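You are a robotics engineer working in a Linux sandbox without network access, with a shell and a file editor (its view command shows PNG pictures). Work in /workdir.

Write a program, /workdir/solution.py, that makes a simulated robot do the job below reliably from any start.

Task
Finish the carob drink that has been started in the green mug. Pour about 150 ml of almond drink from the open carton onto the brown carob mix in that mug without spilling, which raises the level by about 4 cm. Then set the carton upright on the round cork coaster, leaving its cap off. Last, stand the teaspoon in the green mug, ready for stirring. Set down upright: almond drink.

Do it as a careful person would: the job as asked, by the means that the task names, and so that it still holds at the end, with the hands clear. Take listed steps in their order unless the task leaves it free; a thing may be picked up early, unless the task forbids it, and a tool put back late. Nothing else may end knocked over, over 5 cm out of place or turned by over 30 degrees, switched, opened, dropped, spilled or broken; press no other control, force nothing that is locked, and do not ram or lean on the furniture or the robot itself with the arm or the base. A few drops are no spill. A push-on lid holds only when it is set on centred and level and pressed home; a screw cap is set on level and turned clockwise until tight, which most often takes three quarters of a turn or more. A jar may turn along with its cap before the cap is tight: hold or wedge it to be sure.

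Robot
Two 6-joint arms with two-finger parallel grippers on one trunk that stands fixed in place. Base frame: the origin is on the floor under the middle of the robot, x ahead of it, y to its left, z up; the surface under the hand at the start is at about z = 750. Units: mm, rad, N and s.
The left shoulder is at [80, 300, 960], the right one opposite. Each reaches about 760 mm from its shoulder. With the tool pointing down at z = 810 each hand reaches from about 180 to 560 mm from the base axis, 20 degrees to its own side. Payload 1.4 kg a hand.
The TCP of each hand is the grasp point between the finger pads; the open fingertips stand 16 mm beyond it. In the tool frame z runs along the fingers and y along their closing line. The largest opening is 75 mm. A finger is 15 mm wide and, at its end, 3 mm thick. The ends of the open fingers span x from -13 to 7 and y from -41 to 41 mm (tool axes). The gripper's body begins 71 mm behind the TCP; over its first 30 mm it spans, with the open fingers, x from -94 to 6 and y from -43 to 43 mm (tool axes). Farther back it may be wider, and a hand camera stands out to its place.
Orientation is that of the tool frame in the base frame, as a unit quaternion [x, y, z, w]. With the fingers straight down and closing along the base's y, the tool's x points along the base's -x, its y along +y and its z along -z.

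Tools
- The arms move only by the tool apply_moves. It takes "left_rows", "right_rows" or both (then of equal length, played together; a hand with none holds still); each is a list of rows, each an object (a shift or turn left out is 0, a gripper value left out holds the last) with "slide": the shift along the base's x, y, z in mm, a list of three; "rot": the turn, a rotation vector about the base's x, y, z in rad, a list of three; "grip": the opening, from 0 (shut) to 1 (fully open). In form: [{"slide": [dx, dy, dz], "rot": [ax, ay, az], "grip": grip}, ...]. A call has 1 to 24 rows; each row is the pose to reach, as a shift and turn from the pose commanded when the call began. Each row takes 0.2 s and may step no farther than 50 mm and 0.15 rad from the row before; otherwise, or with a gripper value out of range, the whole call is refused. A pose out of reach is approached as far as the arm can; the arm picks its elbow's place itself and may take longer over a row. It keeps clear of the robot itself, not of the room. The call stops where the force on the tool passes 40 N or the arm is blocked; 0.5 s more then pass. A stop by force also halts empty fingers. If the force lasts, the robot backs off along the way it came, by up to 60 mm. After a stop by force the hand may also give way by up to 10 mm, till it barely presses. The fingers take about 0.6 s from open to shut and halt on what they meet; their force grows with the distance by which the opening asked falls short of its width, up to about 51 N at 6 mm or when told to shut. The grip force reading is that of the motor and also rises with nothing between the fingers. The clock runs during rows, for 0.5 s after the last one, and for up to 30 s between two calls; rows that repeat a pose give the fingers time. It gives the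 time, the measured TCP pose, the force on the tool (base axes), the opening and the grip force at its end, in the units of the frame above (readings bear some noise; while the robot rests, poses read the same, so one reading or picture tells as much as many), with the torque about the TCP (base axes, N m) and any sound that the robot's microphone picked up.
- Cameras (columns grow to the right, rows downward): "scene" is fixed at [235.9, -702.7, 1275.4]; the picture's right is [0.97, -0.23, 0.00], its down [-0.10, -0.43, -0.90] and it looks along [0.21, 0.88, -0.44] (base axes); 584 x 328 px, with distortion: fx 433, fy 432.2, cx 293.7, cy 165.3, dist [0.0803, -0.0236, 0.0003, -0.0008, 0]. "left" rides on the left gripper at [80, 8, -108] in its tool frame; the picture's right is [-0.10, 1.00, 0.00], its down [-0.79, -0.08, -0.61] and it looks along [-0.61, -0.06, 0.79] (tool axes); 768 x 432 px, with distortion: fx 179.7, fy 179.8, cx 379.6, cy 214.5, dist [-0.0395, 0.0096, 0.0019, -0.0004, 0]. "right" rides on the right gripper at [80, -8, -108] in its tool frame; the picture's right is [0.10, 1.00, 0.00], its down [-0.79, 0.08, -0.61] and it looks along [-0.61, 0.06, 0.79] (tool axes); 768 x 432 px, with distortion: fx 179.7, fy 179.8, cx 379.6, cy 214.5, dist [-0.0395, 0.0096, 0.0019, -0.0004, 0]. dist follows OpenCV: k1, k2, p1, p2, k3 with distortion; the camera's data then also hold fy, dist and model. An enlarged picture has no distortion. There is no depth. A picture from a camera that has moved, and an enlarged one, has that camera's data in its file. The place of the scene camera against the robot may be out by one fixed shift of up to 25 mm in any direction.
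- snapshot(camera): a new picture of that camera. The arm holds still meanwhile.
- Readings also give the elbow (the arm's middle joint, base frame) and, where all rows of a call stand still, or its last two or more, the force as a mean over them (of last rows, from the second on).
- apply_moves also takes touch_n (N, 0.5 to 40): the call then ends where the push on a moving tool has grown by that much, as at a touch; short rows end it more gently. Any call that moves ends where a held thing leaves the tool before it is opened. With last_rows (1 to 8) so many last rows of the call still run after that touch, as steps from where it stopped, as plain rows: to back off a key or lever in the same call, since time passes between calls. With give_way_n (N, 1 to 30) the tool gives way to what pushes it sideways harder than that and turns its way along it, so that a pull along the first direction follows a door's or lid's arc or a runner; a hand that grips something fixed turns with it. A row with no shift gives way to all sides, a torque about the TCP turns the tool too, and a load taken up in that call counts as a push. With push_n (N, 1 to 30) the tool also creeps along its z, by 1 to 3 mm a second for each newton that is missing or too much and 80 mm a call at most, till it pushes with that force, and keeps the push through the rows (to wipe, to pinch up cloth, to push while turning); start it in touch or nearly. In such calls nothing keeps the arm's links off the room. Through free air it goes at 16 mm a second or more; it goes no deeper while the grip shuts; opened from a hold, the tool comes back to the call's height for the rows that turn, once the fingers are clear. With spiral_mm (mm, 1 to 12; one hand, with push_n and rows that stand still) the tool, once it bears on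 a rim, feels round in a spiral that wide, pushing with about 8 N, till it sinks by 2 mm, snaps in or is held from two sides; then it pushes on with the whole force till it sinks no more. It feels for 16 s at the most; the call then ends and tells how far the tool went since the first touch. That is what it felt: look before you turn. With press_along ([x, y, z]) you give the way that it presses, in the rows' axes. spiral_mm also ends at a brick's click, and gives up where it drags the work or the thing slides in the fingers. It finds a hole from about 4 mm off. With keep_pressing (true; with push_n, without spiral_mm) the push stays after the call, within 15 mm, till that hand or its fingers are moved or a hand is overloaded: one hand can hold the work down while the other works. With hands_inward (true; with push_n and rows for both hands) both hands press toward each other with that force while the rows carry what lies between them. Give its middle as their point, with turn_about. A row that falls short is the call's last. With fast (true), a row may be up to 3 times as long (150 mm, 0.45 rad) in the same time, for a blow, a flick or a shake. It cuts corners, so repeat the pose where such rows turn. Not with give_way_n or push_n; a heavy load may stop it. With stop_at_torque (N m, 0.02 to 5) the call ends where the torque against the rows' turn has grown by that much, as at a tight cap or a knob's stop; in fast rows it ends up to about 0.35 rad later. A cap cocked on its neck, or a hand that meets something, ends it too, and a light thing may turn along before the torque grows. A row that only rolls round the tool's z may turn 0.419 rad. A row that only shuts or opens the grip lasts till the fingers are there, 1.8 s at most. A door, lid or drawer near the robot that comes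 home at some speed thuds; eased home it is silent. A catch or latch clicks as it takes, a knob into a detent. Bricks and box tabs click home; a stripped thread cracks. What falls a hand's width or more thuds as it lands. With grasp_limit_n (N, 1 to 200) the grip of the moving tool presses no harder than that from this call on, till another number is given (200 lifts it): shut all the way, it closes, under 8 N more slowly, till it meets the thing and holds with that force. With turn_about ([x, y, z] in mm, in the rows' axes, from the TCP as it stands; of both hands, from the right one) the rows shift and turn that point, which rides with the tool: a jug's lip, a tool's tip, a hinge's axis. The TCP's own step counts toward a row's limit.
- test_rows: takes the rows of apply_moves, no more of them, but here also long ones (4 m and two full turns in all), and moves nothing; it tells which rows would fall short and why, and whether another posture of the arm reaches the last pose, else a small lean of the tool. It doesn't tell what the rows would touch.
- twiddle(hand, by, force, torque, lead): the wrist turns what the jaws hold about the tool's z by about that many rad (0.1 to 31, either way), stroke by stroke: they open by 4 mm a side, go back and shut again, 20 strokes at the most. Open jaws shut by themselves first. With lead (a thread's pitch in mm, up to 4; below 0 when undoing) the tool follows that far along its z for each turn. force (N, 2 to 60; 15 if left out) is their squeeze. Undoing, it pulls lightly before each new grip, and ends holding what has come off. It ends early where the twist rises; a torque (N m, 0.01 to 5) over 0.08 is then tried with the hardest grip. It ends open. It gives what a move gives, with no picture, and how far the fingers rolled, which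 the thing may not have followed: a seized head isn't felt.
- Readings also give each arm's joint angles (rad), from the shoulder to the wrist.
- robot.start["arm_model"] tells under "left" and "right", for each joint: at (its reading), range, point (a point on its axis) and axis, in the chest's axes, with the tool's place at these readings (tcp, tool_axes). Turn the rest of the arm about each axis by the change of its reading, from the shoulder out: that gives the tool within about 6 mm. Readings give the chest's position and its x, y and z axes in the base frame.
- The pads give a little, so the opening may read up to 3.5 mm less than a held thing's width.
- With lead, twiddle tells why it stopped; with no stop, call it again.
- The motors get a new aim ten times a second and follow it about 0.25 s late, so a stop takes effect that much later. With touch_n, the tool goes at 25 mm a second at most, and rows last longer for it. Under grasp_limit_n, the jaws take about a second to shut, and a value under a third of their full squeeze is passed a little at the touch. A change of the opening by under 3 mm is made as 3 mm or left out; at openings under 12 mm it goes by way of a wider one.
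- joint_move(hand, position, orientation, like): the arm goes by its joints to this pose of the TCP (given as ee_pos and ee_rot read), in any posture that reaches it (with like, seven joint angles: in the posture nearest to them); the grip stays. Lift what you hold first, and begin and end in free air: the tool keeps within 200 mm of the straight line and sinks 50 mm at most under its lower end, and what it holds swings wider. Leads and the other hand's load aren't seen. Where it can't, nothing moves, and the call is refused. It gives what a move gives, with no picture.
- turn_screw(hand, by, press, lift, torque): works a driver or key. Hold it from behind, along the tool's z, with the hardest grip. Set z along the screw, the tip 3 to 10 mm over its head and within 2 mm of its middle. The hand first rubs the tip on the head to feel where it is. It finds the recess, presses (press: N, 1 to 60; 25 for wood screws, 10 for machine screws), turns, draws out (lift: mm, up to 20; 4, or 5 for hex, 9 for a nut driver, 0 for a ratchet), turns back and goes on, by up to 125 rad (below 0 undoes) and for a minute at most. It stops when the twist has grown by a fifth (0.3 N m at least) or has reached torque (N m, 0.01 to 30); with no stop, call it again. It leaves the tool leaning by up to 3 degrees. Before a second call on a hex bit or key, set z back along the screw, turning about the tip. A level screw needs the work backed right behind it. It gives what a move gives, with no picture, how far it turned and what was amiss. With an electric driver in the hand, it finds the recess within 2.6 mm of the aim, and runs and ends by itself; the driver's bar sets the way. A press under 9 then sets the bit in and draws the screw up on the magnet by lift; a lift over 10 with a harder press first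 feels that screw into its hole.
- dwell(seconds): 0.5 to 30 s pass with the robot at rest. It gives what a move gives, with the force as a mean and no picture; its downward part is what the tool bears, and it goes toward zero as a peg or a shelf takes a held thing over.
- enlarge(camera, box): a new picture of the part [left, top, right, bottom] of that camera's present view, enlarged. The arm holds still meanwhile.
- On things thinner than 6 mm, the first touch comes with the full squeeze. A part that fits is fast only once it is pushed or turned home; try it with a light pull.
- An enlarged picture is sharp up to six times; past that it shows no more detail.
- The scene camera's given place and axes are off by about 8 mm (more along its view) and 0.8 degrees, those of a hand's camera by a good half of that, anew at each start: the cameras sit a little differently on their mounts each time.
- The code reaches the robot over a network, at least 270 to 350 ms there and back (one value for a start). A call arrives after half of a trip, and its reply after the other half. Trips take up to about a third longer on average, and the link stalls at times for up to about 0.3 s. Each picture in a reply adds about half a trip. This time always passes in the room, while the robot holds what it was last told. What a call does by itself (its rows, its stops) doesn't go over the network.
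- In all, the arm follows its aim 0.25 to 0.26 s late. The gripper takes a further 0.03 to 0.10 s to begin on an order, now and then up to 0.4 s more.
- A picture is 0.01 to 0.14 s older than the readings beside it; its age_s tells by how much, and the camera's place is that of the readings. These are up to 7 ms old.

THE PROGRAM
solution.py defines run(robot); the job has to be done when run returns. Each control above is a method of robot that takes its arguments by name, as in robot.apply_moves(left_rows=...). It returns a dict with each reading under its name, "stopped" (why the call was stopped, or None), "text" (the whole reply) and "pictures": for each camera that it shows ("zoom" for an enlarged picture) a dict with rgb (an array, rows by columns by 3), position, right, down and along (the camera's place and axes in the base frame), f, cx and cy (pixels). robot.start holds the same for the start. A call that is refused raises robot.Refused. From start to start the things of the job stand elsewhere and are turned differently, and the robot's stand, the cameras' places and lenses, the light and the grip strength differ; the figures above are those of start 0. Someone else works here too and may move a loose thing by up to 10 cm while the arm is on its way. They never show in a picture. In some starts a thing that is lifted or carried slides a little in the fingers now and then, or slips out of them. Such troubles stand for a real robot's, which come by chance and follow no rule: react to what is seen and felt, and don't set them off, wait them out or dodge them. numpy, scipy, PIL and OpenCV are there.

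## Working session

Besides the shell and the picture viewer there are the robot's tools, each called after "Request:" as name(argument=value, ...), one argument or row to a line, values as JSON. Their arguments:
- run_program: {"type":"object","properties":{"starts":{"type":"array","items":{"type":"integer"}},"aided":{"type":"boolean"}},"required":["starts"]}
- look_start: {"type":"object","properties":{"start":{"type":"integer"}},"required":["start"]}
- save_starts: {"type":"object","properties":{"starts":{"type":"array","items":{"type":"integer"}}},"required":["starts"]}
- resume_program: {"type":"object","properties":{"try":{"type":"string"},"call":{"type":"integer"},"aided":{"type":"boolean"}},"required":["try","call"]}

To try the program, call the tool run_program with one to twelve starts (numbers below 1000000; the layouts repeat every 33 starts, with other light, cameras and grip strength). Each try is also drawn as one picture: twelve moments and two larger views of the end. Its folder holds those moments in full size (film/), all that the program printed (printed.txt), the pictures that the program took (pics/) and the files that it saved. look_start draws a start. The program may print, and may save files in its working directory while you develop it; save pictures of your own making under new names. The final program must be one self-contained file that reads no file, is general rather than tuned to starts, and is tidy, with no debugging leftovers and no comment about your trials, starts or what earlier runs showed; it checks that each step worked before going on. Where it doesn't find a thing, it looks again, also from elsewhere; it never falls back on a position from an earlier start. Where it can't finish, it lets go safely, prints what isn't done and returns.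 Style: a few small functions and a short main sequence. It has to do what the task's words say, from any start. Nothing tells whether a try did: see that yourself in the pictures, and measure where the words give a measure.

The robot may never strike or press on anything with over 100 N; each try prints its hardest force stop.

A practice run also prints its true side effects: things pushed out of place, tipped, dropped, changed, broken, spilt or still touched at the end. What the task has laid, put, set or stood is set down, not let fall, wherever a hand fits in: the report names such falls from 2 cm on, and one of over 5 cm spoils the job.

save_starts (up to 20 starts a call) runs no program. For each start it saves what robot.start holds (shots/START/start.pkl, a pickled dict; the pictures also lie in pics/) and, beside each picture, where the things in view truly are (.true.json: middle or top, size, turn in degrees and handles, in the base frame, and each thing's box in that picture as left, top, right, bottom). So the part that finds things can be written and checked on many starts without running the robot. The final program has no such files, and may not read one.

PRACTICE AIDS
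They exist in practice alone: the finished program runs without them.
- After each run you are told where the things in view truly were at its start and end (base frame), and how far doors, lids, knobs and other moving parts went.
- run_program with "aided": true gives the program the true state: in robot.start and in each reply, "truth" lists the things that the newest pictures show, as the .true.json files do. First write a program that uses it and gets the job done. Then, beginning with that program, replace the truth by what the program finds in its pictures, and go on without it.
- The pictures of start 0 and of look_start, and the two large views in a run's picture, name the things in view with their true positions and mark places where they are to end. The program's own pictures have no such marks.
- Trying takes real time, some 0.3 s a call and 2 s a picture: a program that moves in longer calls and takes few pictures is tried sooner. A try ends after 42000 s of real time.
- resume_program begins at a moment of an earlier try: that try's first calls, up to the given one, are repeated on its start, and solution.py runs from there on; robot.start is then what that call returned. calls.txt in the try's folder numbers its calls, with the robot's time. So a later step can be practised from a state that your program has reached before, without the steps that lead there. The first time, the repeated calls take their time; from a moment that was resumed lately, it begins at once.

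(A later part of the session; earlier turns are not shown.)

```bash
cd /workdir; cat src/d_plan.py
```

```text
# ---------------------------------------------------------------- planning

# Where to look first
WORK_AREA = np.array([(280, -160, 750), (280, -160, 850), (280, 400, 750), (280, 400, 950), (760, -100, 750),
                      (760, 320, 750), (680, 320, 950)])
USUAL_SPOTS = {"mug": (480, 0), "coaster": (560, 150), "carton": (460, 230), "spoon": (430, -170)}
CARTON_POINTS = lattice(np.linspace(-45, 45, 7), [-30, 30], np.linspace(0, CARTON[2], 28))
HAND_POINTS = np.vstack([lattice(np.linspace(-94, 10, 7), [-58, 58], [-58]), lattice([-40, 7], [-45, 45], [-20]),
                         lattice(np.linspace(-94, 6, 5), [-45, 45], [-75, -100]),
                         lattice([65, 95], [-10, 25], [-122, -94])])


class Scene:
    """The arms and what is known of the things."""

    def __init__(self, robot):
        self.left, self.right = self.arms = [Arm(robot, name) for name in SIDE]
        self.spots = {}  # name: (x, y, yaw) for the things that stand free
        self.level = self.goal = None  # of the drink in the mug

    def other(self, arm):
        return self.right if arm is self.left else self.left

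    def room(self, balls, ignore=()):
        """The least distance of balls (x, y, z, radius) from the table, the robot's platform and the things."""
        x, y, z, radius = balls.T
        gaps = [np.where(z < 930, np.maximum(x - 150, z - 900), np.inf)] + ([] if "table" in ignore else [z - TABLE])
        for name, reach, top in (("mug", 41, MUG_TOP), ("mug", 78, MUG_TOP - 10), ("carton", 55, TABLE + SPOUT_TOP + 6)):
            if name in self.spots and name not in ignore:
                gaps.append(np.maximum(np.hypot(x - self.spots[name][0], y - self.spots[name][1]) - reach, z - top))
        return (np.min(gaps, axis=0) - radius).min()

    def ease(self, arm, poses, load=0.0, ignore=(), fingers=True):
        """How comfortably the arm takes all these poses, as a joint margin; below zero if it cannot."""
        worst = 0.3
        for T in poses:
            worst = min(worst, arm.margin(T, load))
            if worst < 0:
                break
            balls = arm.body(arm.solve(T))
            worst = min(worst, self.room(balls if fingers else balls[:-4], ignore) / 150)
        return worst


def best(options, what):
    """The option with the greatest merit, without that merit, which comes first in each."""
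    option = max(options, key=lambda option: option[0], default=None)
    if option is None:
        raise Trouble(f"no way was found to {what}")
    return option[1:]


def viewpoint(arm, scene, target, azimuth, distance, elevations, avoid=None):
    """A tool pose from which the camera has a free view of a target, as nearly from the given place as the arm can."""
    avoid = scene.other(arm).bulk() if avoid is None else avoid
    changes = lattice(np.arange(-80, 81, 20) * DEG, (np.array(elevations) - elevations[0]) * DEG,
                      [0, -50, 60, 130, 200], [0, -0.22], [0, -0.4, 0.4, -0.75, 0.75], [0, -0.6, 0.6])
    for turned, raised, farther, nod, pan, roll in changes[np.argsort(abs(changes) @ [1.4, 3, 0.006, 1, 1.5, 0.3])]:
        heading, pitch = azimuth + turned + np.pi, elevations[0] * DEG + raised
        eye = target - (distance + farther) * pointing(heading, pitch)[:, 2]
        R = pointing(heading, pitch, roll) @ turn("x", pan) @ turn("y", 0.11 - nod)
        T = pose(eye - R @ arm.mount[:3, 3], R)
        if arm.margin(T) > 0.08:
            balls, line = arm.body(arm.solve(T)), np.c_[np.linspace(eye, target, 16)[:-4], np.full(12, 15.0)]
            if gap(balls, avoid) > 50 and scene.room(balls) > 35 and min(gap(line, avoid), scene.room(line)) > 0:
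                return T
    raise Trouble(f"the {arm.name} camera finds no place to look from")


def carton_grip(pitch, askew=0.0):
    """The TCP in the carton's frame when the fingers hold its broad faces from a narrow side, pitched down.

    Fingers that come askew reach only just past the corners.
    """
    pitches = np.array([18, 30, 45, 60, 90]) * DEG
    depth, drop = np.interp(pitch, pitches, [34, 28, 28, 33, 45]), np.interp(pitch, pitches, [72, 66, 52, 44, 40])
    if abs(askew) > 12 * DEG:
        depth = 8 - 16 * np.cos(pitch) + CARTON[1] / 2 * np.sin(abs(askew))
    face = pose([-CARTON[0] / 2, 0, CARTON[2] - drop], turn("z", askew))
    return face @ pose([depth, -np.clip(depth * np.tan(askew), -4, 4), 0], pointing(0, pitch))


def hover(T):
    """T raised until the fingertips are clear of a standing carton's top."""
    return above(T, TABLE + CARTON[2] + 32 - T[2, 3])


def grip_ease(scene, frame, grip, load=HEAVIEST):
    """How comfortably the left hand comes down over a carton that stands at frame, and bears a load."""
    arm, T = scene.left, frame @ grip
    arm.load_point = place(np.linalg.inv(grip), CARTON_MIDDLE)
    return min(scene.ease(arm, [T, above(T, CARRY_HEIGHT)], load, ["carton"]), arm.margin(hover(T)))


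def pouring_grips(scene, spot):
    """The flat grips, fit for pouring, that can be taken on a carton at spot: (merit, frame, grip)."""
    for pitch, flip in itertools.product(POUR_PITCHES, (0, np.pi)):
        frame, grip = standing(spot[0], spot[1], spot[2] + flip), carton_grip(pitch)
        comfort = grip_ease(scene, frame, grip)
        if comfort > 0.05:
            yield min(comfort, 0.15) - 0.5 * (pitch - POUR_PITCHES[0]), frame, grip


def turning_grips(scene, spot):
    """Grips with which a carton at spot can be turned towards the arm: (merit, frame, grip, turn)."""
    x, y, yaw = spot
    facing = bearing(scene.left.shoulder, spot)
    for pitch, flip, askew in lattice(np.arange(20, 91, 10), (0, 180), (0, 9, 15, 19, 23)) * DEG:
        wanted = wrap(facing - yaw - flip)
        frame, askew = standing(x, y, yaw + flip), askew * np.sign(wanted)
        comfort = grip_ease(scene, frame, carton_grip(pitch, askew), 0)
        if comfort < 0.04 or abs(wanted) > 120 * DEG:
            continue
        further = np.clip(wanted - askew, -45 * DEG, 45 * DEG)
        grip = carton_grip(pitch, askew)
        if min(grip_ease(scene, frame @ standing(0, 0, further * part, 0), grip, 0) for part in (0.5, 1)) > 0.04:
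            yield min(comfort, 0.12) - 0.5 * abs(askew) - 0.03 * abs(wanted), frame, grip, further


def pour_pose(mug, hold, heading, tilt):
    """The TCP when the carton is tilted so far: as low as may be, and from DRY_TILT on with the lip over the mug."""
    out = ring(np.array(-POUR_SIDE))
    R = turn("z", heading) @ matrix(np.cross(UP, out) * tilt)
    short = np.interp(tilt, [0, 25 * DEG, DRY_TILT], [150, 85, 10])
    lip = np.r_[mug[:2], 0] - short * turn("z", heading) @ out
    carton = pose(lip - R @ (out * SPOUT_RADIUS + SPOUT_TOP * UP), R)
    points = np.vstack([place(carton, CARTON_POINTS), place(carton @ hold, HAND_POINTS)])
    floor = np.interp(np.linalg.norm(points[:, :2] - mug[:2], axis=1), [50, 62, 88, 112],
                      [MUG_TOP + 12, MUG_TOP + 4, MUG_TOP, TABLE + CARRY_HEIGHT])
    return above(carton @ hold, (floor - points[:, 2]).max())


def pour_headings(scene):
    """Headings of the held carton with which it can be tipped over the mug: (merit, heading)."""
    arm, mug = scene.left, scene.spots["mug"]
    for heading in np.arange(-120, 80, 5) * DEG:
        poses = (pour_pose(mug, arm.hold, heading, tilt) for tilt in np.linspace(LAST_TILT, 0, 7))
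        comfort = min(arm.margin(T, arm.load) for T in poses)
        if comfort > 0:
            yield min(comfort, 0.25) - 0.02 * abs(heading - bearing(arm.shoulder, mug)), heading


def coaster_frames(scene):
    """Poses in which the held carton can be set on the coaster: (merit, frame)."""
    arm, (x, y, _) = scene.left, scene.spots["coaster"]
    for change in np.arange(-90, 91, 10) * DEG:
        frame = standing(x, y, bearing(arm.shoulder, (x, y)) + change, COASTER_TOP)
        comfort = grip_ease(scene, frame, arm.hold, arm.load)
        if comfort > 0.02:
            yield comfort - 0.05 * abs(change), frame


def spoon_grip(along, heading, pitch, sideways=0.0):
    """The TCP in the spoon's frame when the fingertips stand on the table on either side of the handle."""
    R = turn("x", sideways) @ pointing(heading, pitch)
    lowest = min(([7, 0, 16], [-8, 0, 16]), key=lambda corner: (R @ corner)[2])
    return pose([along, 0, 0] - R @ lowest, R)


def spoon_ease(scene, frame, grip):
    poses = [above(frame @ grip, height) for height in (-8, 60, 120)]
    return scene.ease(scene.right, poses, ignore=["table"])


def standing_grips(scene, spot):
    """Grips on the handle's end with the camera on the bowl's side, fit to stand the spoon up: (merit, frame, grip)."""
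    for pitch in np.array([100, 110, 120]) * DEG:
        grip = spoon_grip(-48, np.pi, pitch)
        comfort = spoon_ease(scene, standing(*spot), grip)
        if comfort > 0.08:
            yield min(comfort, 0.2) - 0.2 * abs(pitch - 110 * DEG), standing(*spot), grip


def spoon_lays(scene, spot, bare):
    """Frames on the bare table where the spoon would offer a standing grip, or lie nearer the arm: (merit, frame)."""
    shoulder = scene.right.shoulder
    for shift, way in [(0, 0), *lattice([45, 95, 150], np.arange(0, 360, 45) * DEG)]:
        middle = np.r_[spot[:2], 0] + shift * ring(np.array(way))
        nearer = apart(spot, shoulder) - apart(middle, shoulder)
        if nearer < -40 or (shift and bare(np.linspace(spot * [1, 1, 0], middle, 30)).min() < 22):
            continue
        for yaw in np.arange(0, 360, 15) * DEG:
            frame = standing(middle[0], middle[1], yaw)
            room = bare(place(frame, lattice([-60, -20, 20, 60], [0], [0]))).min()
            if room > 25:
                offer = max((merit for merit, _, _ in standing_grips(scene, (middle[0], middle[1], yaw))), default=0)
                if offer > 0.1 or nearer > 40:
                    yield offer + min(room, 50) / 500 + (nearer - 1.2 * shift) / 4000, frame


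def relaying_grips(scene, spot, bare):
    """Grips with which the spoon can be laid better: (merit, frame, grip, new frame)."""
    lays = sorted(spoon_lays(scene, spot, bare), key=lambda lay: -lay[0])
    for heading, pitch, sideways in lattice([0, 180], [60, 75, 90, 105, 120], [0, -12, 12, -22, 22]) * DEG:
        grip = spoon_grip(-20, heading, pitch, sideways)
        comfort = min(spoon_ease(scene, standing(*spot), grip), 0.15)
        for merit, lay in lays if comfort > 0.05 else ():
            if spoon_ease(scene, lay, grip) > 0.08:
                yield merit + comfort - 0.3 * abs(sideways) - 0.05 * abs(pitch - np.pi / 2), standing(*spot), grip, lay
                break


def spoon_in_mug(mug, heading):
    """The spoon's frame when it stands on the bottom of the mug, leaning a little along a heading."""
    R = turn("z", heading) @ turn("y", 10 * DEG) @ turn("z", np.pi) @ turn("y", np.pi / 2)
    return pose(np.r_[mug[:2], TABLE + 9] - 9 * ring(np.array(heading)) - R @ SPOON_TIP, R)


def backed_off(T):
    """T drawn back along the fingers and up, clear of the mug and the spoon in it."""
    return above(T @ pose([0, 0, -60]), 30)


def spoon_headings(scene):
    """Headings with which the held spoon can be lowered into the mug: (merit, heading)."""
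    arm, mug = scene.right, scene.spots["mug"]
    for change in np.arange(-90, 91, 10) * DEG:
        heading = bearing(arm.shoulder, mug) + change
        T = spoon_in_mug(mug, heading) @ arm.hold
        comfort = scene.ease(arm, [T, above(T, 115), backed_off(T)], fingers=False)
        if comfort > 0.03:
            yield comfort - 0.03 * abs(change), heading
```

```bash
cd /workdir; cat src/e_steps.py src/f_main.py
```

```text
# ---------------------------------------------------------------- moving about and looking

def travel(arm, scene, q):
    """Swings an arm to a posture, lifting it over the things where they are in the way."""
    start, lift, other = arm.joints(), np.array([0, -0.35, 0, 0, 0, 0]), scene.other(arm).bulk()

    def clearance(postures):
        return min(min(scene.room(balls), gap(balls, other)) for balls in map(arm.body, postures))

    needed = min(clearance([start, q]) - 8, 40)
    for route in ([q], [q + lift, q], [start + lift, q + lift, q], [start + lift, PARKED[arm.name], q + lift, q]):
        if clearance(np.vstack([np.linspace(A, B, 12) for A, B in zip([start] + route, route)])) > needed:
            return arm.swing(*route)
    raise Trouble(f"the {arm.name} arm finds no free way")


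def park(arm, scene):
    travel(arm, scene, np.array(PARKED[arm.name]))


def survey(scene):
    """Looks at the table with both hands from several postures, to find the things and the arms' own errors."""
    views = []
    for arm in scene.arms:
        T = arm.pose()
        if T[2, 3] < 940:
            raised = pose([T[0, 3] - 10, T[1, 3], 1070], pointing(bearing(arm.shoulder, T[:2, 3]), 1.0))
            arm.move(above(T, 940 - T[2, 3]), raised)
    scene.left.swing(PARKED["left"])
    for arm in (scene.right, scene.left):
        fingers = []
        for q in LOOKOUTS[arm.name]:
            arm.swing(q)
            views.append(arm.look(WORK_AREA))
            if q in LOOKOUTS[arm.name][::3]:
                fingers.append(arm.look(box=[290, 160, 470, 260]))
        arm.tips = find_fingertips(fingers)
        arm.swing(PARKED[arm.name])
    scene.spots = calibrate(scene.arms, views)


def sight(arm, scene, name, centre, reach=110):
    """Looks for a thing round a centre from where the arm is, and notes its spot; gives the view, or None."""
    if name == "spoon":
        view = arm.look(around(centre, reach + 60))
        spot = spot_spoon(view, centre, reach)
    else:
        view = arm.look(around(centre, reach + 30, THINGS[name][1]))
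        spot, _ = spot_thing(view, name, centre, reach + 70) or (None, None)
    if spot is None:
        return None
    scene.spots[name] = spot
    return view


def find(arm, scene, name):
    """Looks for a thing where it was last, then all round and from other sides; gives its spot and the view."""
    target = np.r_[scene.spots.get(name, USUAL_SPOTS[name])[:2], THINGS[name][1] if name in THINGS else TABLE]
    for aside, distance in ((0, 270 if name in scene.spots else 330), (0.7, 350), (-0.7, 350), (0, 420)):
        T = viewpoint(arm, scene, target, bearing(target, arm.shoulder) + aside, distance, (55, 48, 62, 40, 33))
        travel(arm, scene, arm.solve(T))
        for centre in (target, *(target + 160 * ring(np.arange(0, 360, 60) * DEG))):
            view = arm.sees(centre) and sight(arm, scene, name, centre)
            if view:
                return scene.spots[name], view
    raise Trouble(f"the {name} was not found")


# ---------------------------------------------------------------- the carton

def grasp_carton(scene, frame, grip):
    """Comes down over the carton that was seen at frame and grips it; False if it turns out not to be there."""
    arm = scene.left
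    travel(arm, scene, arm.solve(above(hover(frame @ grip), 25)))
    arm.move(hover(frame @ grip))
    seen = refine(arm.look(place(frame, lattice([-60, 45], [-50, 50], [150, 205]))), "carton", np.zeros(3),
                  lambda *shift: frame @ pose(shift), hold=[0.2, 0.1, 0.2], reach=16)
    if seen is None or np.linalg.norm(seen[0]) > 18:
        return False
    frame = frame @ pose(seen[0])
    T = frame @ grip
    arm.move(above(hover(T), -10))
    arm.move(above(T, 10), step=20)
    if np.linalg.norm(arm.pose()[:3, 3] - above(T, 10)[:3, 3]) < 15:
        arm.move(T)
        if arm.shut(frame, CARTON[1] - 7, CARTON[1] + 4, CARTON_SQUEEZE):
            arm.load_point = place(np.linalg.inv(arm.hold), CARTON_MIDDLE)
            del scene.spots["carton"]
            return True
    leave_carton(scene)
    return False


def leave_carton(scene):
    """Opens the left hand and draws it up and away from the standing carton."""
    arm = scene.left
    if arm.hold is not None:
        T = arm.held_pose()
        scene.spots["carton"] = np.r_[T[:2, 3], bearing((0, 0), T[:2, 0])]
    arm.open()
    arm.move(above(hover(arm.pose()), 20), step=25)


def take_carton(scene):
    """Lifts the carton in a grip fit for pouring; where it offers none, it is first turned where it stands."""
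    arm = scene.left
    park(scene.right, scene)
    for _ in range(8):
        spot, _ = find(arm, scene, "carton")
        options = list(pouring_grips(scene, spot))
        if not options:
            frame, grip, further = best(turning_grips(scene, spot), "grip the carton")
            if grasp_carton(scene, frame, grip):
                arm.move(arm.held_pose() @ standing(0, 0, further, 0) @ arm.hold, step=10, angle=0.06)
                leave_carton(scene)
        elif grasp_carton(scene, *best(options, "grip the carton")):
            T = arm.pose()
            arm.play([arm.joints()] * 3 + [arm.solve(above(T, height)) for height in (8, 20)], load=0.8 * HEAVIEST)
            return arm.move(above(T, CARRY_HEIGHT), step=15)
    raise Trouble("the carton could not be gripped")


def carry(scene, goal):
    """Carries the carton upright to a TCP pose: low where the way is free, else over the mug."""
    arm, start = scene.left, scene.left.pose()
    for height in (0, 100):
        path = [above(start, height), above(goal, height)]
        poses = between(*path, 20)
        cartons = np.vstack([place(T @ np.linalg.inv(arm.hold), CARTON_POINTS) for T in poses])
        clear = height or scene.room(np.c_[cartons, np.zeros(len(cartons))], ["table"]) > 10
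        if clear and scene.ease(arm, poses, arm.load) > 0.02:
            return arm.move(*path, goal, step=20, angle=0.08)
    raise Trouble("the carton finds no free way")


def set_down(scene, frame):
    """Lowers the carton to a frame, lets the surface take its weight and lets go."""
    arm = scene.left
    T = frame @ arm.hold
    arm.move(above(T, 10), step=10)
    arm.play([arm.solve(above(T, 3))] + [arm.solve(T)] * 6, load=0)
    leave_carton(scene)


def watch_mug(scene, last=None):
    """Reads the mug's spot, and the level near its last value, with the right camera; gives level (or None) and view."""
    mug = scene.spots["mug"]
    view = scene.right.look(np.vstack([around(mug, 52, MUG_TOP), np.r_[mug[:2], MUG_TOP + 90]]))
    seen = refine(view, "mug", mug)
    if seen is None:
        return None, view
    scene.spots["mug"] = seen[0]
    return drink_level(view, seen[0], *((10, 48) if last is None else (last - 5, min(last + 15, 78)))), view


def tip(scene, heading, start, end, pace):
    """Changes the carton's tilt, by about pace in each row."""
    tilts = np.linspace(start, end, int(abs(end - start) / pace + 0.99) + 1)[1:]
    scene.left.move(*[pour_pose(scene.spots["mug"], scene.left.hold, heading, tilt) for tilt in tilts], angle=0.125)


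def run_stream(scene, heading):
    """Tips the carton on until a full stream runs, and keeps that up until the level is about to reach its goal.

    A thin stream breaks up into stray drops, so the steps are brisk until the stream shows, and never go back.
    """
    arm, tilt, rate = scene.left, DRY_TILT, 0.0
    level, view = watch_mug(scene, scene.level)
    dark, first = mug_mouth(view, scene.spots["mug"]), level
    try:
        while level is not None and tilt < LAST_TILT:
            scene.level, clock = level, arm.readings["clock"]
            tilt += (np.clip(3.3 - 0.5 * rate, 0.3, 2.5) if rate else 3.5) * DEG
            arm.move(pour_pose(scene.spots["mug"], arm.hold, heading, tilt))
            level, view = watch_mug(scene, level)
            if level is None:
                break
            risen = (level - scene.level) / (arm.readings["clock"] - clock)
            if rate and risen < 0.3:
                break
            if rate or level > first + 3 or np.mean(mug_mouth(view, scene.spots["mug"]) > dark + 0.45) > 0.12:
                rate = risen if rate else max(risen, 4.0)
                scene.level, time_left = level, (scene.goal - level) / rate - 0.6
                if time_left < 1.4:
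                    return time.sleep(max(time_left, 0))
    finally:
        if arm.hold is not None:
            tip(scene, heading, tilt, DRY_TILT, 6.5 * DEG)
            tip(scene, heading, DRY_TILT, 0, 4 * DEG)


def get_ready_to_pour(scene):
    """Chooses the way to tip the carton and puts the right camera where it looks into the mug; gives the heading."""
    left, right, mug = scene.left, scene.right, scene.spots["mug"]
    heading, = best(pour_headings(scene), "tip the carton over the mug")
    poses = [pour_pose(mug, left.hold, heading, tilt) for tilt in np.linspace(0, LAST_TILT, 6)]
    postures = [left.solve(T) for T in between(left.pose(), poses[0], 80, 0.4) + poses]
    swept = np.vstack([left.bulk(left.aim(q, load)) for q in postures if q is not None for load in (0, left.load)])
    travel(right, scene, right.solve(viewpoint(right, scene, np.r_[mug[:2], MUG_TOP - 20], heading - POUR_SIDE, 330,
                                               (53, 49, 57), swept)))
    return heading


def pour_drink(scene):
    """Pours until the level in the mug has risen by RISE."""
    take_carton(scene)
    for _ in range(6):
        heading = get_ready_to_pour(scene)
        level, _ = watch_mug(scene, scene.level)
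        if level is None:
            find(scene.right, scene, "mug")
            continue
        scene.level, scene.goal = level, scene.goal or level + RISE
        if level < scene.goal - 5:
            carry(scene, pour_pose(scene.spots["mug"], scene.left.hold, heading, 0))
            if watch_mug(scene, level)[0] is not None:
                tip(scene, heading, 0, DRY_TILT, 3 * DEG)
                run_stream(scene, heading)
            level, _ = watch_mug(scene, scene.level)
        if level is not None and level >= scene.goal - 5:
            return
    raise Trouble("the level in the mug did not come right")


def set_carton_on_coaster(scene):
    """Sets the carton on the coaster and looks that it stands there."""
    left, right = scene.arms
    if left.hold is None:
        take_carton(scene)
    for _ in range(4):
        coaster, _ = find(right, scene, "coaster")
        frame, = best(coaster_frames(scene), "reach the coaster")
        swept = np.vstack([left.bulk(left.aim(q, left.load)) for q in
                           np.linspace(left.joints(), left.solve(above(frame @ left.hold, 100)), 5)])
        travel(right, scene, right.solve(viewpoint(right, scene, np.r_[coaster[:2], TABLE + 60],
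                                                   bearing(coaster, right.shoulder), 400, (40, 33, 48), swept)))
        carry(scene, above(frame @ left.hold, CARRY_HEIGHT))
        right.look(around(coaster, 100, TABLE + 240))
        set_down(scene, frame)
        park(right, scene)
        if apart(find(left, scene, "carton")[0], coaster) < 20:
            return park(left, scene)
        take_carton(scene)
    raise Trouble("the carton did not come to stand on the coaster")


# ---------------------------------------------------------------- the spoon

def touch_down(arm, T):
    """Lowers the fingertips to T and on in small steps, until the table stops them."""
    arm.move(above(T, 14), step=20)
    for _ in range(8):
        before = arm.pose()[2, 3]
        arm.move(above(T, before - T[2, 3] - 5))
        if before - arm.pose()[2, 3] < 2 and before < T[2, 3] + 9:
            return
    raise Trouble("the fingertips did not meet the table")


def grasp_spoon(scene, frame, grip):
    """Picks up the spoon that was seen at frame; False if it turns out not to be there."""
    arm = scene.right
    arm.open(40)
    travel(arm, scene, arm.solve(above(frame @ grip, 120)))
    expected = scene.spots["spoon"]
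    if not sight(arm, scene, "spoon", expected, 30) or apart(scene.spots["spoon"], expected) > 20 or abs(
            wrap(scene.spots["spoon"][2] - expected[2])) > 0.15:
        return False
    frame = standing(*scene.spots["spoon"])
    touch_down(arm, frame @ grip)
    frame = above(frame, (arm.pose() - frame @ grip)[2, 3])
    arm.look(around(expected, 90))
    gripped = arm.shut(frame, 1.5, 13)
    if not gripped:
        arm.open(40)
    arm.move(above(arm.pose(), 35), step=15)
    return gripped


def lay_spoon(scene, frame):
    """Lays the spoon on the table at frame and draws the hand up."""
    arm = scene.right
    T = frame @ arm.hold
    arm.swing(arm.solve(above(T, 35)))
    touch_down(arm, T)
    arm.open(40)
    arm.move(above(T, 120), step=25)
    scene.spots["spoon"] = np.r_[frame[:2, 3], bearing((0, 0), frame[:2, 0])]


def take_spoon(scene):
    """Lifts the spoon in a grip fit to stand it up; where it offers none, it is first laid another way round."""
    arm = scene.right
    for _ in range(8):
        spot, view = find(arm, scene, "spoon")
        options = list(standing_grips(scene, spot))
        if not options:
            frame, grip, lay = best(relaying_grips(scene, spot, bare_table(view, spot)), "grip the spoon")
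            if grasp_spoon(scene, frame, grip):
                lay_spoon(scene, lay)
            else:
                arm.move(above(frame @ grip, 120))
        else:
            frame, grip = best(options, "grip the spoon")
            gripped = grasp_spoon(scene, frame, grip)
            arm.move(above(frame @ grip, 120))
            if gripped:
                return
    raise Trouble("the spoon could not be gripped")


def stand_spoon(scene):
    """Stands the spoon in the mug, bowl down, and looks that it is there."""
    left, right = scene.arms
    take_spoon(scene)
    right.look(box=[0, 0, 768, 432])
    mug, _ = find(left, scene, "mug")
    heading, = best(spoon_headings(scene), "bring the spoon over the mug")
    T = spoon_in_mug(mug, heading) @ right.hold
    swept = np.vstack([right.body(q) for q in np.linspace(right.joints(), right.solve(above(T, 115)), 5)])
    travel(left, scene, left.solve(viewpoint(left, scene, np.r_[mug[:2], MUG_TOP + 40], heading + np.pi / 2, 330,
                                             (30, 38, 46), swept)))
    travel(right, scene, right.solve(above(T, 135)))
    right.move(above(T, 115))
    left.look(around(mug, 70, MUG_TOP + 170))
    right.look(box=[0, 0, 768, 432])
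    right.move(above(T, 15), step=15)
    right.move(T)
    left.look(around(mug, 70, MUG_TOP + 170))
    right.open(35)
    right.move(backed_off(T), above(backed_off(T), 80), step=20)
    left.look(around(mug, 70, MUG_TOP + 170))
    park(right, scene)
    park(left, scene)


# ---------------------------------------------------------------- the job

def let_go(scene):
    """Puts back what the hands hold, opens them and takes them out of the way."""
    left, right = scene.arms
    if left.hold is not None:
        carry(scene, above(left.taken_at @ left.hold, CARRY_HEIGHT))
        set_down(scene, left.taken_at)
    if right.hold is not None:
        travel(right, scene, right.solve(above(right.taken_at @ right.hold, 120)))
        lay_spoon(scene, right.taken_at)
    for arm in scene.arms:
        if arm.pose()[2, 3] < TABLE + CARTON[2] + 25:
            arm.open()
            arm.move(hover(arm.pose()), step=25)
        park(arm, scene)


def attempt(robot, scene, step, tries=4):
    """Does a step, starting it afresh with empty hands after a trouble; tells whether it got done."""
    for _ in range(tries):
        for action in (step, let_go):
            try:
                action(scene)
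                if action is step:
                    return True
            except (Trouble, robot.Refused) as trouble:
                print(f"{action.__name__}: {trouble}")
    return False


STEPS = {"finding the things": survey, "pouring the almond drink": pour_drink,
         "setting the carton on the coaster": set_carton_on_coaster, "standing the spoon in the mug": stand_spoon}


def run(robot):
    scene = Scene(robot)
    for done, step in enumerate(STEPS.values()):
        if not attempt(robot, scene, step):
            print("Not done:", ", ".join(list(STEPS)[done:]))
            return
    print("Done: the drink is poured, the carton is on the coaster and the spoon stands in the mug.")
```

```bash
cd /workdir; for f in dev/mk.sh dev/harness.py dev/traces.py dev/ed.py dev/load.py dev/pics.py dev/lay.py; do echo "#### $f"; cat $f; done; cat dev/only.txt
```

```text
#### dev/mk.sh
#!/bin/bash
cd /workdir; cat src/[a-y]_*.py dev/harness.py > solution.py; python3 -m py_compile solution.py && echo built
#### dev/harness.py

import pickle, os, traceback
np.set_printoptions(precision=0, suppress=True, linewidth=200)
NAMES = {'carton': 'almond drink carton', 'mug': 'mug', 'coaster': 'coaster', 'spoon': 'teaspoon'}
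REC = None
def say(*a, key=False):
    line = ' '.join([f'[{REC.n()}]'] + [str(x) for x in a]); REC.lines.append(line)
    if key: print(line[:260])
class Rec:
    def __init__(s, robot, base=0):
        s._r = robot; s.start = robot.start; s.Refused = robot.Refused; s.log = [('start', {}, robot.start)]; s.truth = {}; s._t(robot.start); s.base = base; s.lines = []; s.states = {}; s.scene = None; s.marks = {}
    def n(s): return s.base + len(s.log) - 1
    def _t(s, r):
        for t in r.get('truth') or []: s.truth[t['name']] = t
    def __getattr__(s, n):
        def f(**kw):
            if s.scene: s.marks[s.n() + 1] = dict(spots=dict(s.scene.spots), arms={a.name: dict(error=a.error, hold=a.hold, load=a.load) for a in s.scene.arms})
            r = getattr(s._r, n)(**kw); s.log.append((n, kw, r)); s._t(r)
            if r.get('stopped'): say('!! stopped', r['stopped'], key=True)
            for k in r:
                if 'reach' in k or 'short' in k or 'sound' in k or 'hear' in k: say('!!', k, r[k], key=True)
            return r
        return f
    def save(s):
        pickle.dump(s.log, open('log.pkl', 'wb')); pickle.dump((s.states, s.marks, s.base), open('states.pkl', 'wb')); open('trace.txt', 'w').write('\n'.join(s.lines) + '\n')
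def true_spot(name):
    t = REC.truth.get(NAMES[name])
    if t is None: return None
    a = np.radians(t['yaw']); c = np.array(t['centre'][:2])
    return np.r_[c - (18.5 * np.array([np.cos(a), np.sin(a)]) if name == 'mug' else 0), a]
def versus(name, spot):
    t = true_spot(name)
    if t is None or spot is None: return ''
    return f'err {(spot - t)[:2]}' + (f' {np.degrees(wrap(spot[2] - t[2], np.pi if name == "carton" else 2 * np.pi)):.0f}deg' if name in ('carton', 'spoon') else '')
def held(arm, name):
    t = REC.truth.get(NAMES[name])
    if arm.hold is None: return ''
    E = arm.held_pose(); o = f'tilt {np.degrees(np.arccos(E[2, 2])):.1f} load {arm.load:.1f} w {arm.read("grip_width"):.1f}'
    if t is None: return o
    d = t['centre'] - place(E, [0, 0, 101.5 if name == 'carton' else 7])
    return o + f' | true-est own {d @ E[:3, :3]} tilt {t["tilt"]}'
def snapshot_state(scene):
    return dict(spots=dict(scene.spots), rest={k: v for k, v in scene.__dict__.items() if k not in ('left', 'right', 'arms', 'spots')}, arms={a.name: {k: v for k, v in a.__dict__.items() if k not in ('robot', 'readings')} for a in scene.arms})
def traced(name, after=None, key=False, state=False):
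    f = globals()[name]
    def g(*a, **k):
        if state: REC.states[REC.n()] = pickle.dumps(snapshot_state(REC.scene)); say('>', name, f't={REC.log[-1][2].get("clock", "")}')
        try: r = f(*a, **k)
        except Trouble as e: say(name, 'raised', e); raise
        if after: say(name, after(r, *a, **k), key=key)
        return r
    g.__name__ = name; globals()[name] = g
    for k, v in STEPS.items():
        if v is f: STEPS[k] = g
exec(open('/workdir/dev/traces.py').read())
_Scene = Scene
class Scene(_Scene):
    def __init__(s, robot):
        _Scene.__init__(s, robot); REC.scene = s
_run = run
def run(robot):
    global REC
    REC = Rec(robot)
    try:
        if robot.start['clock'] > 1:
            name, call, *code = open('/workdir/dev/resume.txt').read().split(None, 2); REC.base = int(call)
            st = pickle.loads(pickle.load(open(f'/workdir/runs/{name}/states.pkl', 'rb'))[0][int(call)])
            scene = _Scene.__new__(Scene); scene.__dict__.update(st['rest']); scene.spots = st['spots']; scene.arms = []
            for n in SIDE:
                a = Arm.__new__(Arm); a.__dict__.update(st['arms'][n]); a.robot, a.readings = REC, dict(robot.start); scene.arms.append(a)
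            scene.left, scene.right = scene.arms; REC.scene = scene
            exec(code[0], globals(), dict(scene=scene, robot=REC))
        else: _run(REC)
    except Exception: print(traceback.format_exc()[-1200:])
    finally: REC.save()
#### dev/traces.py
for n in ('pour_drink', 'set_carton_on_coaster', 'stand_spoon', 'take_carton', 'take_spoon', 'let_go'): traced(n, state=True)
traced('survey', lambda r, sc: [(n, versus(n, s)) for n, s in sc.spots.items()] + [a.tips is not None for a in sc.arms], state=True)
traced('sight', lambda r, arm, sc, name, *a: f'{arm.name} {name} ' + (f'{sc.spots[name][:2]} {versus(name, sc.spots[name])}' if r else 'NONE'))
traced('grasp_carton', lambda r, sc, f, g: f'{r} pitch {np.degrees(np.arcsin(-g[2, 2])):.0f} ' + (f'hold-grip {(sc.left.hold - g)[:3, 3]} w {sc.left.held_width}' if r else ''))
traced('watch_mug', lambda r, sc, *a: f'level {r[0] and round(r[0], 1)} t={sc.left.readings["clock"]} {versus("mug", sc.spots["mug"])} {held(sc.left, "carton")}')
traced('carry', lambda r, sc, g: f'off {(sc.left.pose() - g)[:3, 3]} {held(sc.left, "carton")}')
traced('set_down', lambda r, sc, f: f'{sc.spots["carton"][:2]} aim {f[:2, 3]}')
traced('touch_down', lambda r, arm, T: f'off {(arm.pose() - T)[:3, 3]}')
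traced('grasp_spoon', lambda r, sc, f, g: f'{r} z {g[:3, 2] * 100} w {sc.right.held_width}')
traced('lay_spoon', lambda r, sc, f: f'{sc.spots["spoon"][:2]}')
_match = match
def match(layout, steps, shape, *a, **k):
    r = _match(layout, steps, shape, *a, **k)
    if shape is spoon_shape and steps[1] - steps[0] == 1: say(f'spoon score {r[0]:.2f}')
    return r
if os.path.exists('/workdir/dev/only.txt'):
    for k in list(STEPS):
        if STEPS[k].__name__ not in open('/workdir/dev/only.txt').read().split(): del STEPS[k]
#### dev/ed.py
def edit(p,*pairs):
    p='/workdir/'+p; s=open(p).read()
    for a,b in zip(pairs[::2],pairs[1::2]):
        if isinstance(a,tuple):
            i=s.index(a[0]); j=s.index(a[1],i+1) if a[1] else len(s); s=s[:i]+b+s[j:]
        else:
            assert a in s,a; s=s.replace(a,b)
    open(p,'w').write(s)
#### dev/load.py
import glob,pickle,sys,types,numpy as np
sys.path.insert(0,'/workdir/dev')
def source(extra=''): return ''.join(open(f).read() for f in sorted(glob.glob('/workdir/src/[a-y]_*.py')))+extra
S=types.ModuleType('S'); exec(compile(source(),'solution','exec'),S.__dict__)
from lay import layout
def truth_spots(truth):
    d={t['name']:t for t in truth}; o={}
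    if 'mug' in d:
        t=d['mug']; a=np.radians(t['yaw']); o['mug']=np.array([t['centre'][0]-18.5*np.cos(a),t['centre'][1]-18.5*np.sin(a),0])
    if 'coaster' in d: o['coaster']=np.array(d['coaster']['centre'][:2]+[0.])
    if 'almond drink carton' in d: t=d['almond drink carton']; o['carton']=np.array(t['centre'][:2]+[np.radians(t['yaw'])])
    if 'teaspoon' in d: t=d['teaspoon']; o['spoon']=np.array(t['centre'][:2]+[np.radians(t['yaw'])])
    return o
def old_views(run):
    s=int(run.split('start')[1]); log=pickle.load(open(run+'/log.pkl','rb'))
    st=pickle.load(open(f'/workdir/shots/{s%33}/start.pkl','rb')); rb=types.SimpleNamespace(start=st)
    arms={h:S.Arm(rb,h) for h in S.SIDE}; V=[]; tr={}
    for e in log:
        a=arms[e['cam']]; a.readings.update(e['r']); v=S.View(a,e['pic']); v.tag=e['tag']; V.append(v)
        for t in e['truth'] or []: tr[t['name']]=t
    return arms,V,truth_spots(tr.values())
def arms_from(state,start):
    st=pickle.load(open(state,'rb')); arms={}
    for n in S.SIDE:
        a=S.Arm.__new__(S.Arm); a.name,a.side,a.readings,a.tips,a.load,a.load_point=n,S.SIDE[n],dict(start),None,0,np.zeros(3); a.__dict__.update(st['arms'][n]); arms[n]=a
    return arms,st['stands']
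def replay(run,state):
    log=pickle.load(open(run+'/log.pkl','rb')); arms,stands=arms_from(state,log[0][2]); V={}; clock=0
    for i,(n,kw,r) in enumerate(log):
        clock=r.get('clock',clock)
        for a in arms.values(): a.readings.update({k:v for k,v in r.items() if k!='pictures'})
        if n=='enlarge' and kw['camera'] in arms:
            v=V[i]=S.View(arms[kw['camera']],r['pictures']['zoom']); v.clock=clock; v.truth=r.get('truth'); v.joints={h:a.joints() for h,a in arms.items()}
    return arms,stands,V
def plot(series,path='/workdir/dev/m.png',size=(500,1200)):
    import cv2
    im=np.full(size+(3,),255,np.uint8); X=np.concatenate([s[0] for s in series]); Y=np.concatenate([s[1] for s in series]); x0,x1,y0,y1=X.min(),X.max(),np.nanmin(Y),np.nanmax(Y)
    f=lambda x,y:np.c_[40+(x-x0)/(x1-x0)*(size[1]-60),size[0]-25-(y-y0)/(y1-y0)*(size[0]-40)].astype(np.int32)
    for x in np.linspace(x0,x1,11): p=f(np.array([x]),np.array([y0]))[0]; cv2.line(im,(p[0],0),tuple(p),(220,220,220)); cv2.putText(im,f'{x:.3g}',(p[0]-10,size[0]-8),0,0.4,(0,0,0))
    for y in np.linspace(y0,y1,6): p=f(np.array([x0]),np.array([y]))[0]; cv2.line(im,(size[1],p[1]),tuple(p),(220,220,220)); cv2.putText(im,f'{y:.3g}',(0,p[1]),0,0.4,(0,0,0))
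    for k,(x,y) in enumerate(series):
        c=cv2.applyColorMap(np.uint8([[255*k/max(len(series)-1,1)]]),cv2.COLORMAP_JET)[0,0]*0.8; ok=~np.isnan(y); cv2.polylines(im,[f(x[ok],y[ok])],False,c.tolist(),1,cv2.LINE_AA)
    if path: cv2.imwrite(path,im)
    return im
def world(s):
    st=pickle.load(open(f'/workdir/shots/{s%33}/start.pkl','rb')); rb=types.SimpleNamespace(start=st,Refused=Exception)
    sc=S.Scene(rb); sc.spots=truth_spots(layout(s))
    return sc
def views(run,lo=0,hi=10**9):
    import glob
    run=glob.glob(f'/workdir/runs/{run}*')[0]; log=pickle.load(open(run+'/log.pkl','rb')); states,marks,base=pickle.load(open(run+'/states.pkl','rb'))
    st=pickle.loads(states[max(states)]); read=dict(log[0][2]); V={}; P={}; truth={}
    for i,(n,kw,r) in enumerate(log,base):
        read.update({k:v for k,v in r.items() if k!='pictures'})
        for t in r.get('truth') or []: truth[t['name']]=t
        if not lo<=i<=hi or i not in marks: continue
        arms={}
        for h in S.SIDE:
            a=S.Arm.__new__(S.Arm); a.__dict__.update(st['arms'][h]); a.readings=dict(read); a.hold=marks[i]['arms'][h]['hold']; a.load=marks[i]['arms'][h]['load']; arms[h]=a
        P[i]=types.SimpleNamespace(name=n,kw=kw,r=r,arms=arms,spots=marks[i]['spots'],truth=dict(truth),true=truth_spots(truth.values()))
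        if n=='enlarge' and kw['camera'] in arms: V[i]=S.View(arms[kw['camera']],r['pictures']['zoom']); V[i].p=P[i]
    return V,P
#### dev/pics.py
import sys,glob,pickle; sys.path.insert(0,'/workdir/dev')
from mont import mont
run=glob.glob(f'/workdir/runs/{sys.argv[1]}*')[0]; log=pickle.load(open(run+'/log.pkl','rb')); base=pickle.load(open(run+'/states.pkl','rb'))[2]
F={i:r['pictures']['zoom']['rgb'][...,::-1] for i,(n,kw,r) in enumerate(log,base) if n=='enlarge'}
sel=[]
for part in sys.argv[2].split(','):
    a,*b=part.split('-'); sel+=[i for i in F if int(a)<=i<=int(b[0] if b else a)]
crop=eval(sys.argv[5]) if len(sys.argv)>5 else (0,0,768,435)
mont([F[i][crop[1]:crop[3],crop[0]:crop[2]].copy() for i in sel],'/workdir/dev/m.png',int(sys.argv[3]) if len(sys.argv)>3 else 3,sel,float(sys.argv[4]) if len(sys.argv)>4 else 0.6)
#### dev/lay.py
import json,numpy as np
def layout(s):
    th={}
    for c in ['scene','left','right']:
        for t in json.load(open(f'shots/{s%33}/pics/000_{c}.true.json'))['things']: th[(t['name'],tuple(t['centre']))]=t
    return list(th.values())
survey stand_spoon
```

```bash
cd /workdir; rm -f dev/only.txt; sh dev/mk.sh
```

```text
built
```

Request:
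run_program(
  starts=[0,3,4,11],
  aided=true,
)

```text
start 0: the program ran to its end; ended at 228 s after 150 calls; force stops 0; side effects: none; picture: runs/014_start0/film.png
truly, at the start (base frame, mm): almond drink carton middle [355.0, 241.0, 852.0], turned -67.0 degrees; mug middle [391.0, 78.0, 797.0], turned 162.0 degrees; coaster middle [590.0, 176.0, 753.0], turned 122.0 degrees; teaspoon middle [382.0, -81.0, 757.0], turned -23.0 degrees; lid middle [400.0, 420.0, 755.0], turned -90.0 degrees; lid middle [685.0, 322.0, 849.0], turned -75.0 degrees; kitchen scale tare button middle [522.0, 541.0, 769.0], slid to -0.0 (shut 0.0, open 2.0); carob jar middle [685.0, 322.0, 801.0], turned -75.0 degrees; napkin middle [611.0, -476.0, 752.0], its own corners [[539.0, -391.0, 751.0], [536.0, -403.0, 752.0], [544.0, -400.0, 753.0], [546.0, -399.0, 755.0]], 27% lying open; small dish middle [685.0, -298.0, 763.0], turned -90.0 degrees; kitchen scale middle [605.0, 600.0, 759.0], turned -87.0 degrees; small dish middle [725.0, 87.0, 763.0], turned -90.0 degrees
truly, at the end (base frame, mm): almond drink carton middle [597.0, 179.0, 857.0], turned -13.0 degrees; mug middle [391.0, 78.0, 797.0], turned 162.0 degrees; coaster middle [590.0, 176.0, 753.0], turned 122.0 degrees; teaspoon middle [422.0, 88.0, 820.0], turned -139.0 degrees; lid middle [400.0, 420.0, 755.0], turned -90.0 degrees
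truly, parts that move: kitchen scale tare button slides from 0 (shut) to 2 (open) mm: -0 at the start, -0 to -0 on the way, -0 at the end; syrup bottle flip lid turns from 0 (shut) to 150 (open) degrees: -0 at the start, -0 to -0 on the way, -0 at the end
Done: the drink is poured, the carton is on the coaster and the spoon stands in the mug.

start 3: the program ran to its end; ended at 268 s after 168 calls; force stops 0; side effects: none; picture: runs/014_start3/film.png
truly, at the start (base frame, mm): almond drink carton middle [396.0, 209.0, 851.0], turned -100.0 degrees; mug middle [448.0, -50.0, 797.0], turned -113.0 degrees; coaster middle [660.0, 38.0, 753.0], turned -78.0 degrees; teaspoon middle [601.0, -215.0, 757.0], turned 77.0 degrees; lid middle [450.0, 370.0, 755.0], turned -90.0 degrees; kitchen scale tare button middle [572.0, 491.0, 769.0], slid to -0.0 (shut 0.0, open 2.0); lid middle [735.0, 300.0, 849.0], turned -75.0 degrees; carob jar middle [735.0, 300.0, 801.0], turned -75.0 degrees; kitchen scale middle [655.0, 550.0, 759.0], turned -87.0 degrees; small dish middle [735.0, -320.0, 763.0], turned -90.0 degrees; napkin middle [661.0, -526.0, 752.0], its own corners [[589.0, -441.0, 751.0], [586.0, -453.0, 752.0], [594.0, -450.0, 753.0], [596.0, -449.0, 755.0]], 27% lying open; small dish middle [775.0, 65.0, 763.0], turned -90.0 degrees
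truly, at the end (base frame, mm): almond drink carton middle [664.0, 39.0, 857.0], turned -32.0 degrees; mug middle [448.0, -50.0, 797.0], turned -113.0 degrees; coaster middle [660.0, 38.0, 753.0], turned -78.0 degrees; teaspoon middle [467.0, -23.0, 818.0], turned -145.0 degrees; lid middle [450.0, 370.0, 755.0], turned -90.0 degrees
truly, parts that move: kitchen scale tare button slides from 0 (shut) to 2 (open) mm: -0 at the start, -0 to -0 on the way, -0 at the end; syrup bottle flip lid turns from 0 (shut) to 150 (open) degrees: -0 at the start, -0 to -0 on the way, -0 at the end
[1] !! left hand out of reach, approached as far as the arm can row 2 (row 2: joint 4 at its end (1 is at the shoulder); short by 10.0 mm and 0.0 rad)
Done: the drink is poured, the carton is on the coaster and the spoon stands in the mug.

start 4: the program ran to its end; ended at 235 s after 147 calls; force stops 0; side effects: none; picture: runs/014_start4/film.png
truly, at the start (base frame, mm): almond drink carton middle [483.0, 290.0, 851.0], turned 126.0 degrees; mug middle [407.0, -12.0, 797.0], turned -97.0 degrees; coaster middle [450.0, 131.0, 753.0], turned 176.0 degrees; teaspoon middle [250.0, -225.0, 757.0], turned 164.0 degrees; lid middle [350.0, 370.0, 755.0], turned -90.0 degrees; small dish middle [635.0, -345.0, 763.0], turned -90.0 degrees; kitchen scale tare button middle [472.0, 491.0, 769.0], slid to -0.0 (shut 0.0, open 2.0); napkin middle [561.0, -526.0, 752.0], its own corners [[489.0, -441.0, 751.0], [486.0, -453.0, 752.0], [494.0, -450.0, 753.0], [496.0, -449.0, 755.0]], 27% lying open; lid middle [635.0, 275.0, 849.0], turned -75.0 degrees; carob jar middle [635.0, 275.0, 801.0], turned -75.0 degrees; kitchen scale middle [555.0, 550.0, 759.0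], turned -87.0 degrees; painted mug middle [750.0, -98.0, 801.0], turned -90.0 degrees
truly, at the end (base frame, mm): almond drink carton middle [450.0, 129.0, 857.0], turned 97.0 degrees; mug middle [407.0, -12.0, 797.0], turned -97.0 degrees; coaster middle [450.0, 131.0, 753.0], turned 176.0 degrees; teaspoon middle [422.0, 22.0, 820.0], turned -129.0 degrees; lid middle [350.0, 370.0, 755.0], turned -90.0 degrees; kitchen scale tare button middle [472.0, 491.0, 769.0], slid to -0.0 (shut 0.0, open 2.0)
truly, parts that move: kitchen scale tare button slides from 0 (shut) to 2 (open) mm: -0 at the start, -0 to -0 on the way, -0 at the end; syrup bottle flip lid turns from 0 (shut) to 150 (open) degrees: -0 at the start, -0 to -0 on the way, -0 at the end
Done: the drink is poured, the carton is on the coaster and the spoon stands in the mug.

start 11: the program ran to its end; ended at 238 s after 164 calls; force stops 0; side effects: almond carton tipped; picture: runs/014_start11/film.png
truly, at the start (base frame, mm): almond drink carton middle [558.0, 241.0, 851.0], turned -98.0 degrees; mug middle [491.0, 73.0, 797.0], turned 74.0 degrees; coaster middle [623.0, 84.0, 753.0], turned 1.0 degrees; teaspoon middle [332.0, -94.0, 757.0], turned -164.0 degrees; lid middle [400.0, 370.0, 755.0], turned -90.0 degrees; kitchen scale tare button middle [522.0, 491.0, 769.0], slid to -0.0 (shut 0.0, open 2.0); lid middle [719.0, 325.0, 849.0], turned -75.0 degrees; napkin middle [611.0, -526.0, 752.0], its own corners [[539.0, -441.0, 751.0], [536.0, -453.0, 752.0], [544.0, -450.0, 753.0], [546.0, -449.0, 755.0]], 27% lying open; carob jar middle [719.0, 325.0, 801.0], turned -75.0 degrees; small dish middle [719.0, -295.0, 763.0], turned -90.0 degrees;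 kitchen scale middle [605.0, 550.0, 759.0], turned -87.0 degrees; small dish middle [759.0, 90.0, 763.0], turned -90.0 degrees
truly, at the end (base frame, mm): almond drink carton middle [559.0, 186.0, 822.0], turned 128.0 degrees; mug middle [490.0, 72.0, 797.0], turned 75.0 degrees; coaster middle [623.0, 84.0, 753.0], turned 1.0 degrees; teaspoon middle [332.0, -94.0, 757.0], turned -164.0 degrees; lid middle [400.0, 370.0, 755.0], turned -90.0 degrees
truly, parts that move: kitchen scale tare button slides from 0 (shut) to 2 (open) mm: -0 at the start, -0 to -0 on the way, -0 at the end; syrup bottle flip lid turns from 0 (shut) to 150 (open) degrees: -0 at the start, -0 to -0 on the way, -0 at the end
[78] !! stopped stopped in row 1 (left hand): the held thing left the tool; the commanded pose is now the measured one
pour_drink: the left hand lost what it held
pour_drink: the carton was not found
pour_drink: the carton was not found
pour_drink: the carton was not found
Not done: pouring the almond drink, setting the carton on the coaster, standing the spoon in the mug
```

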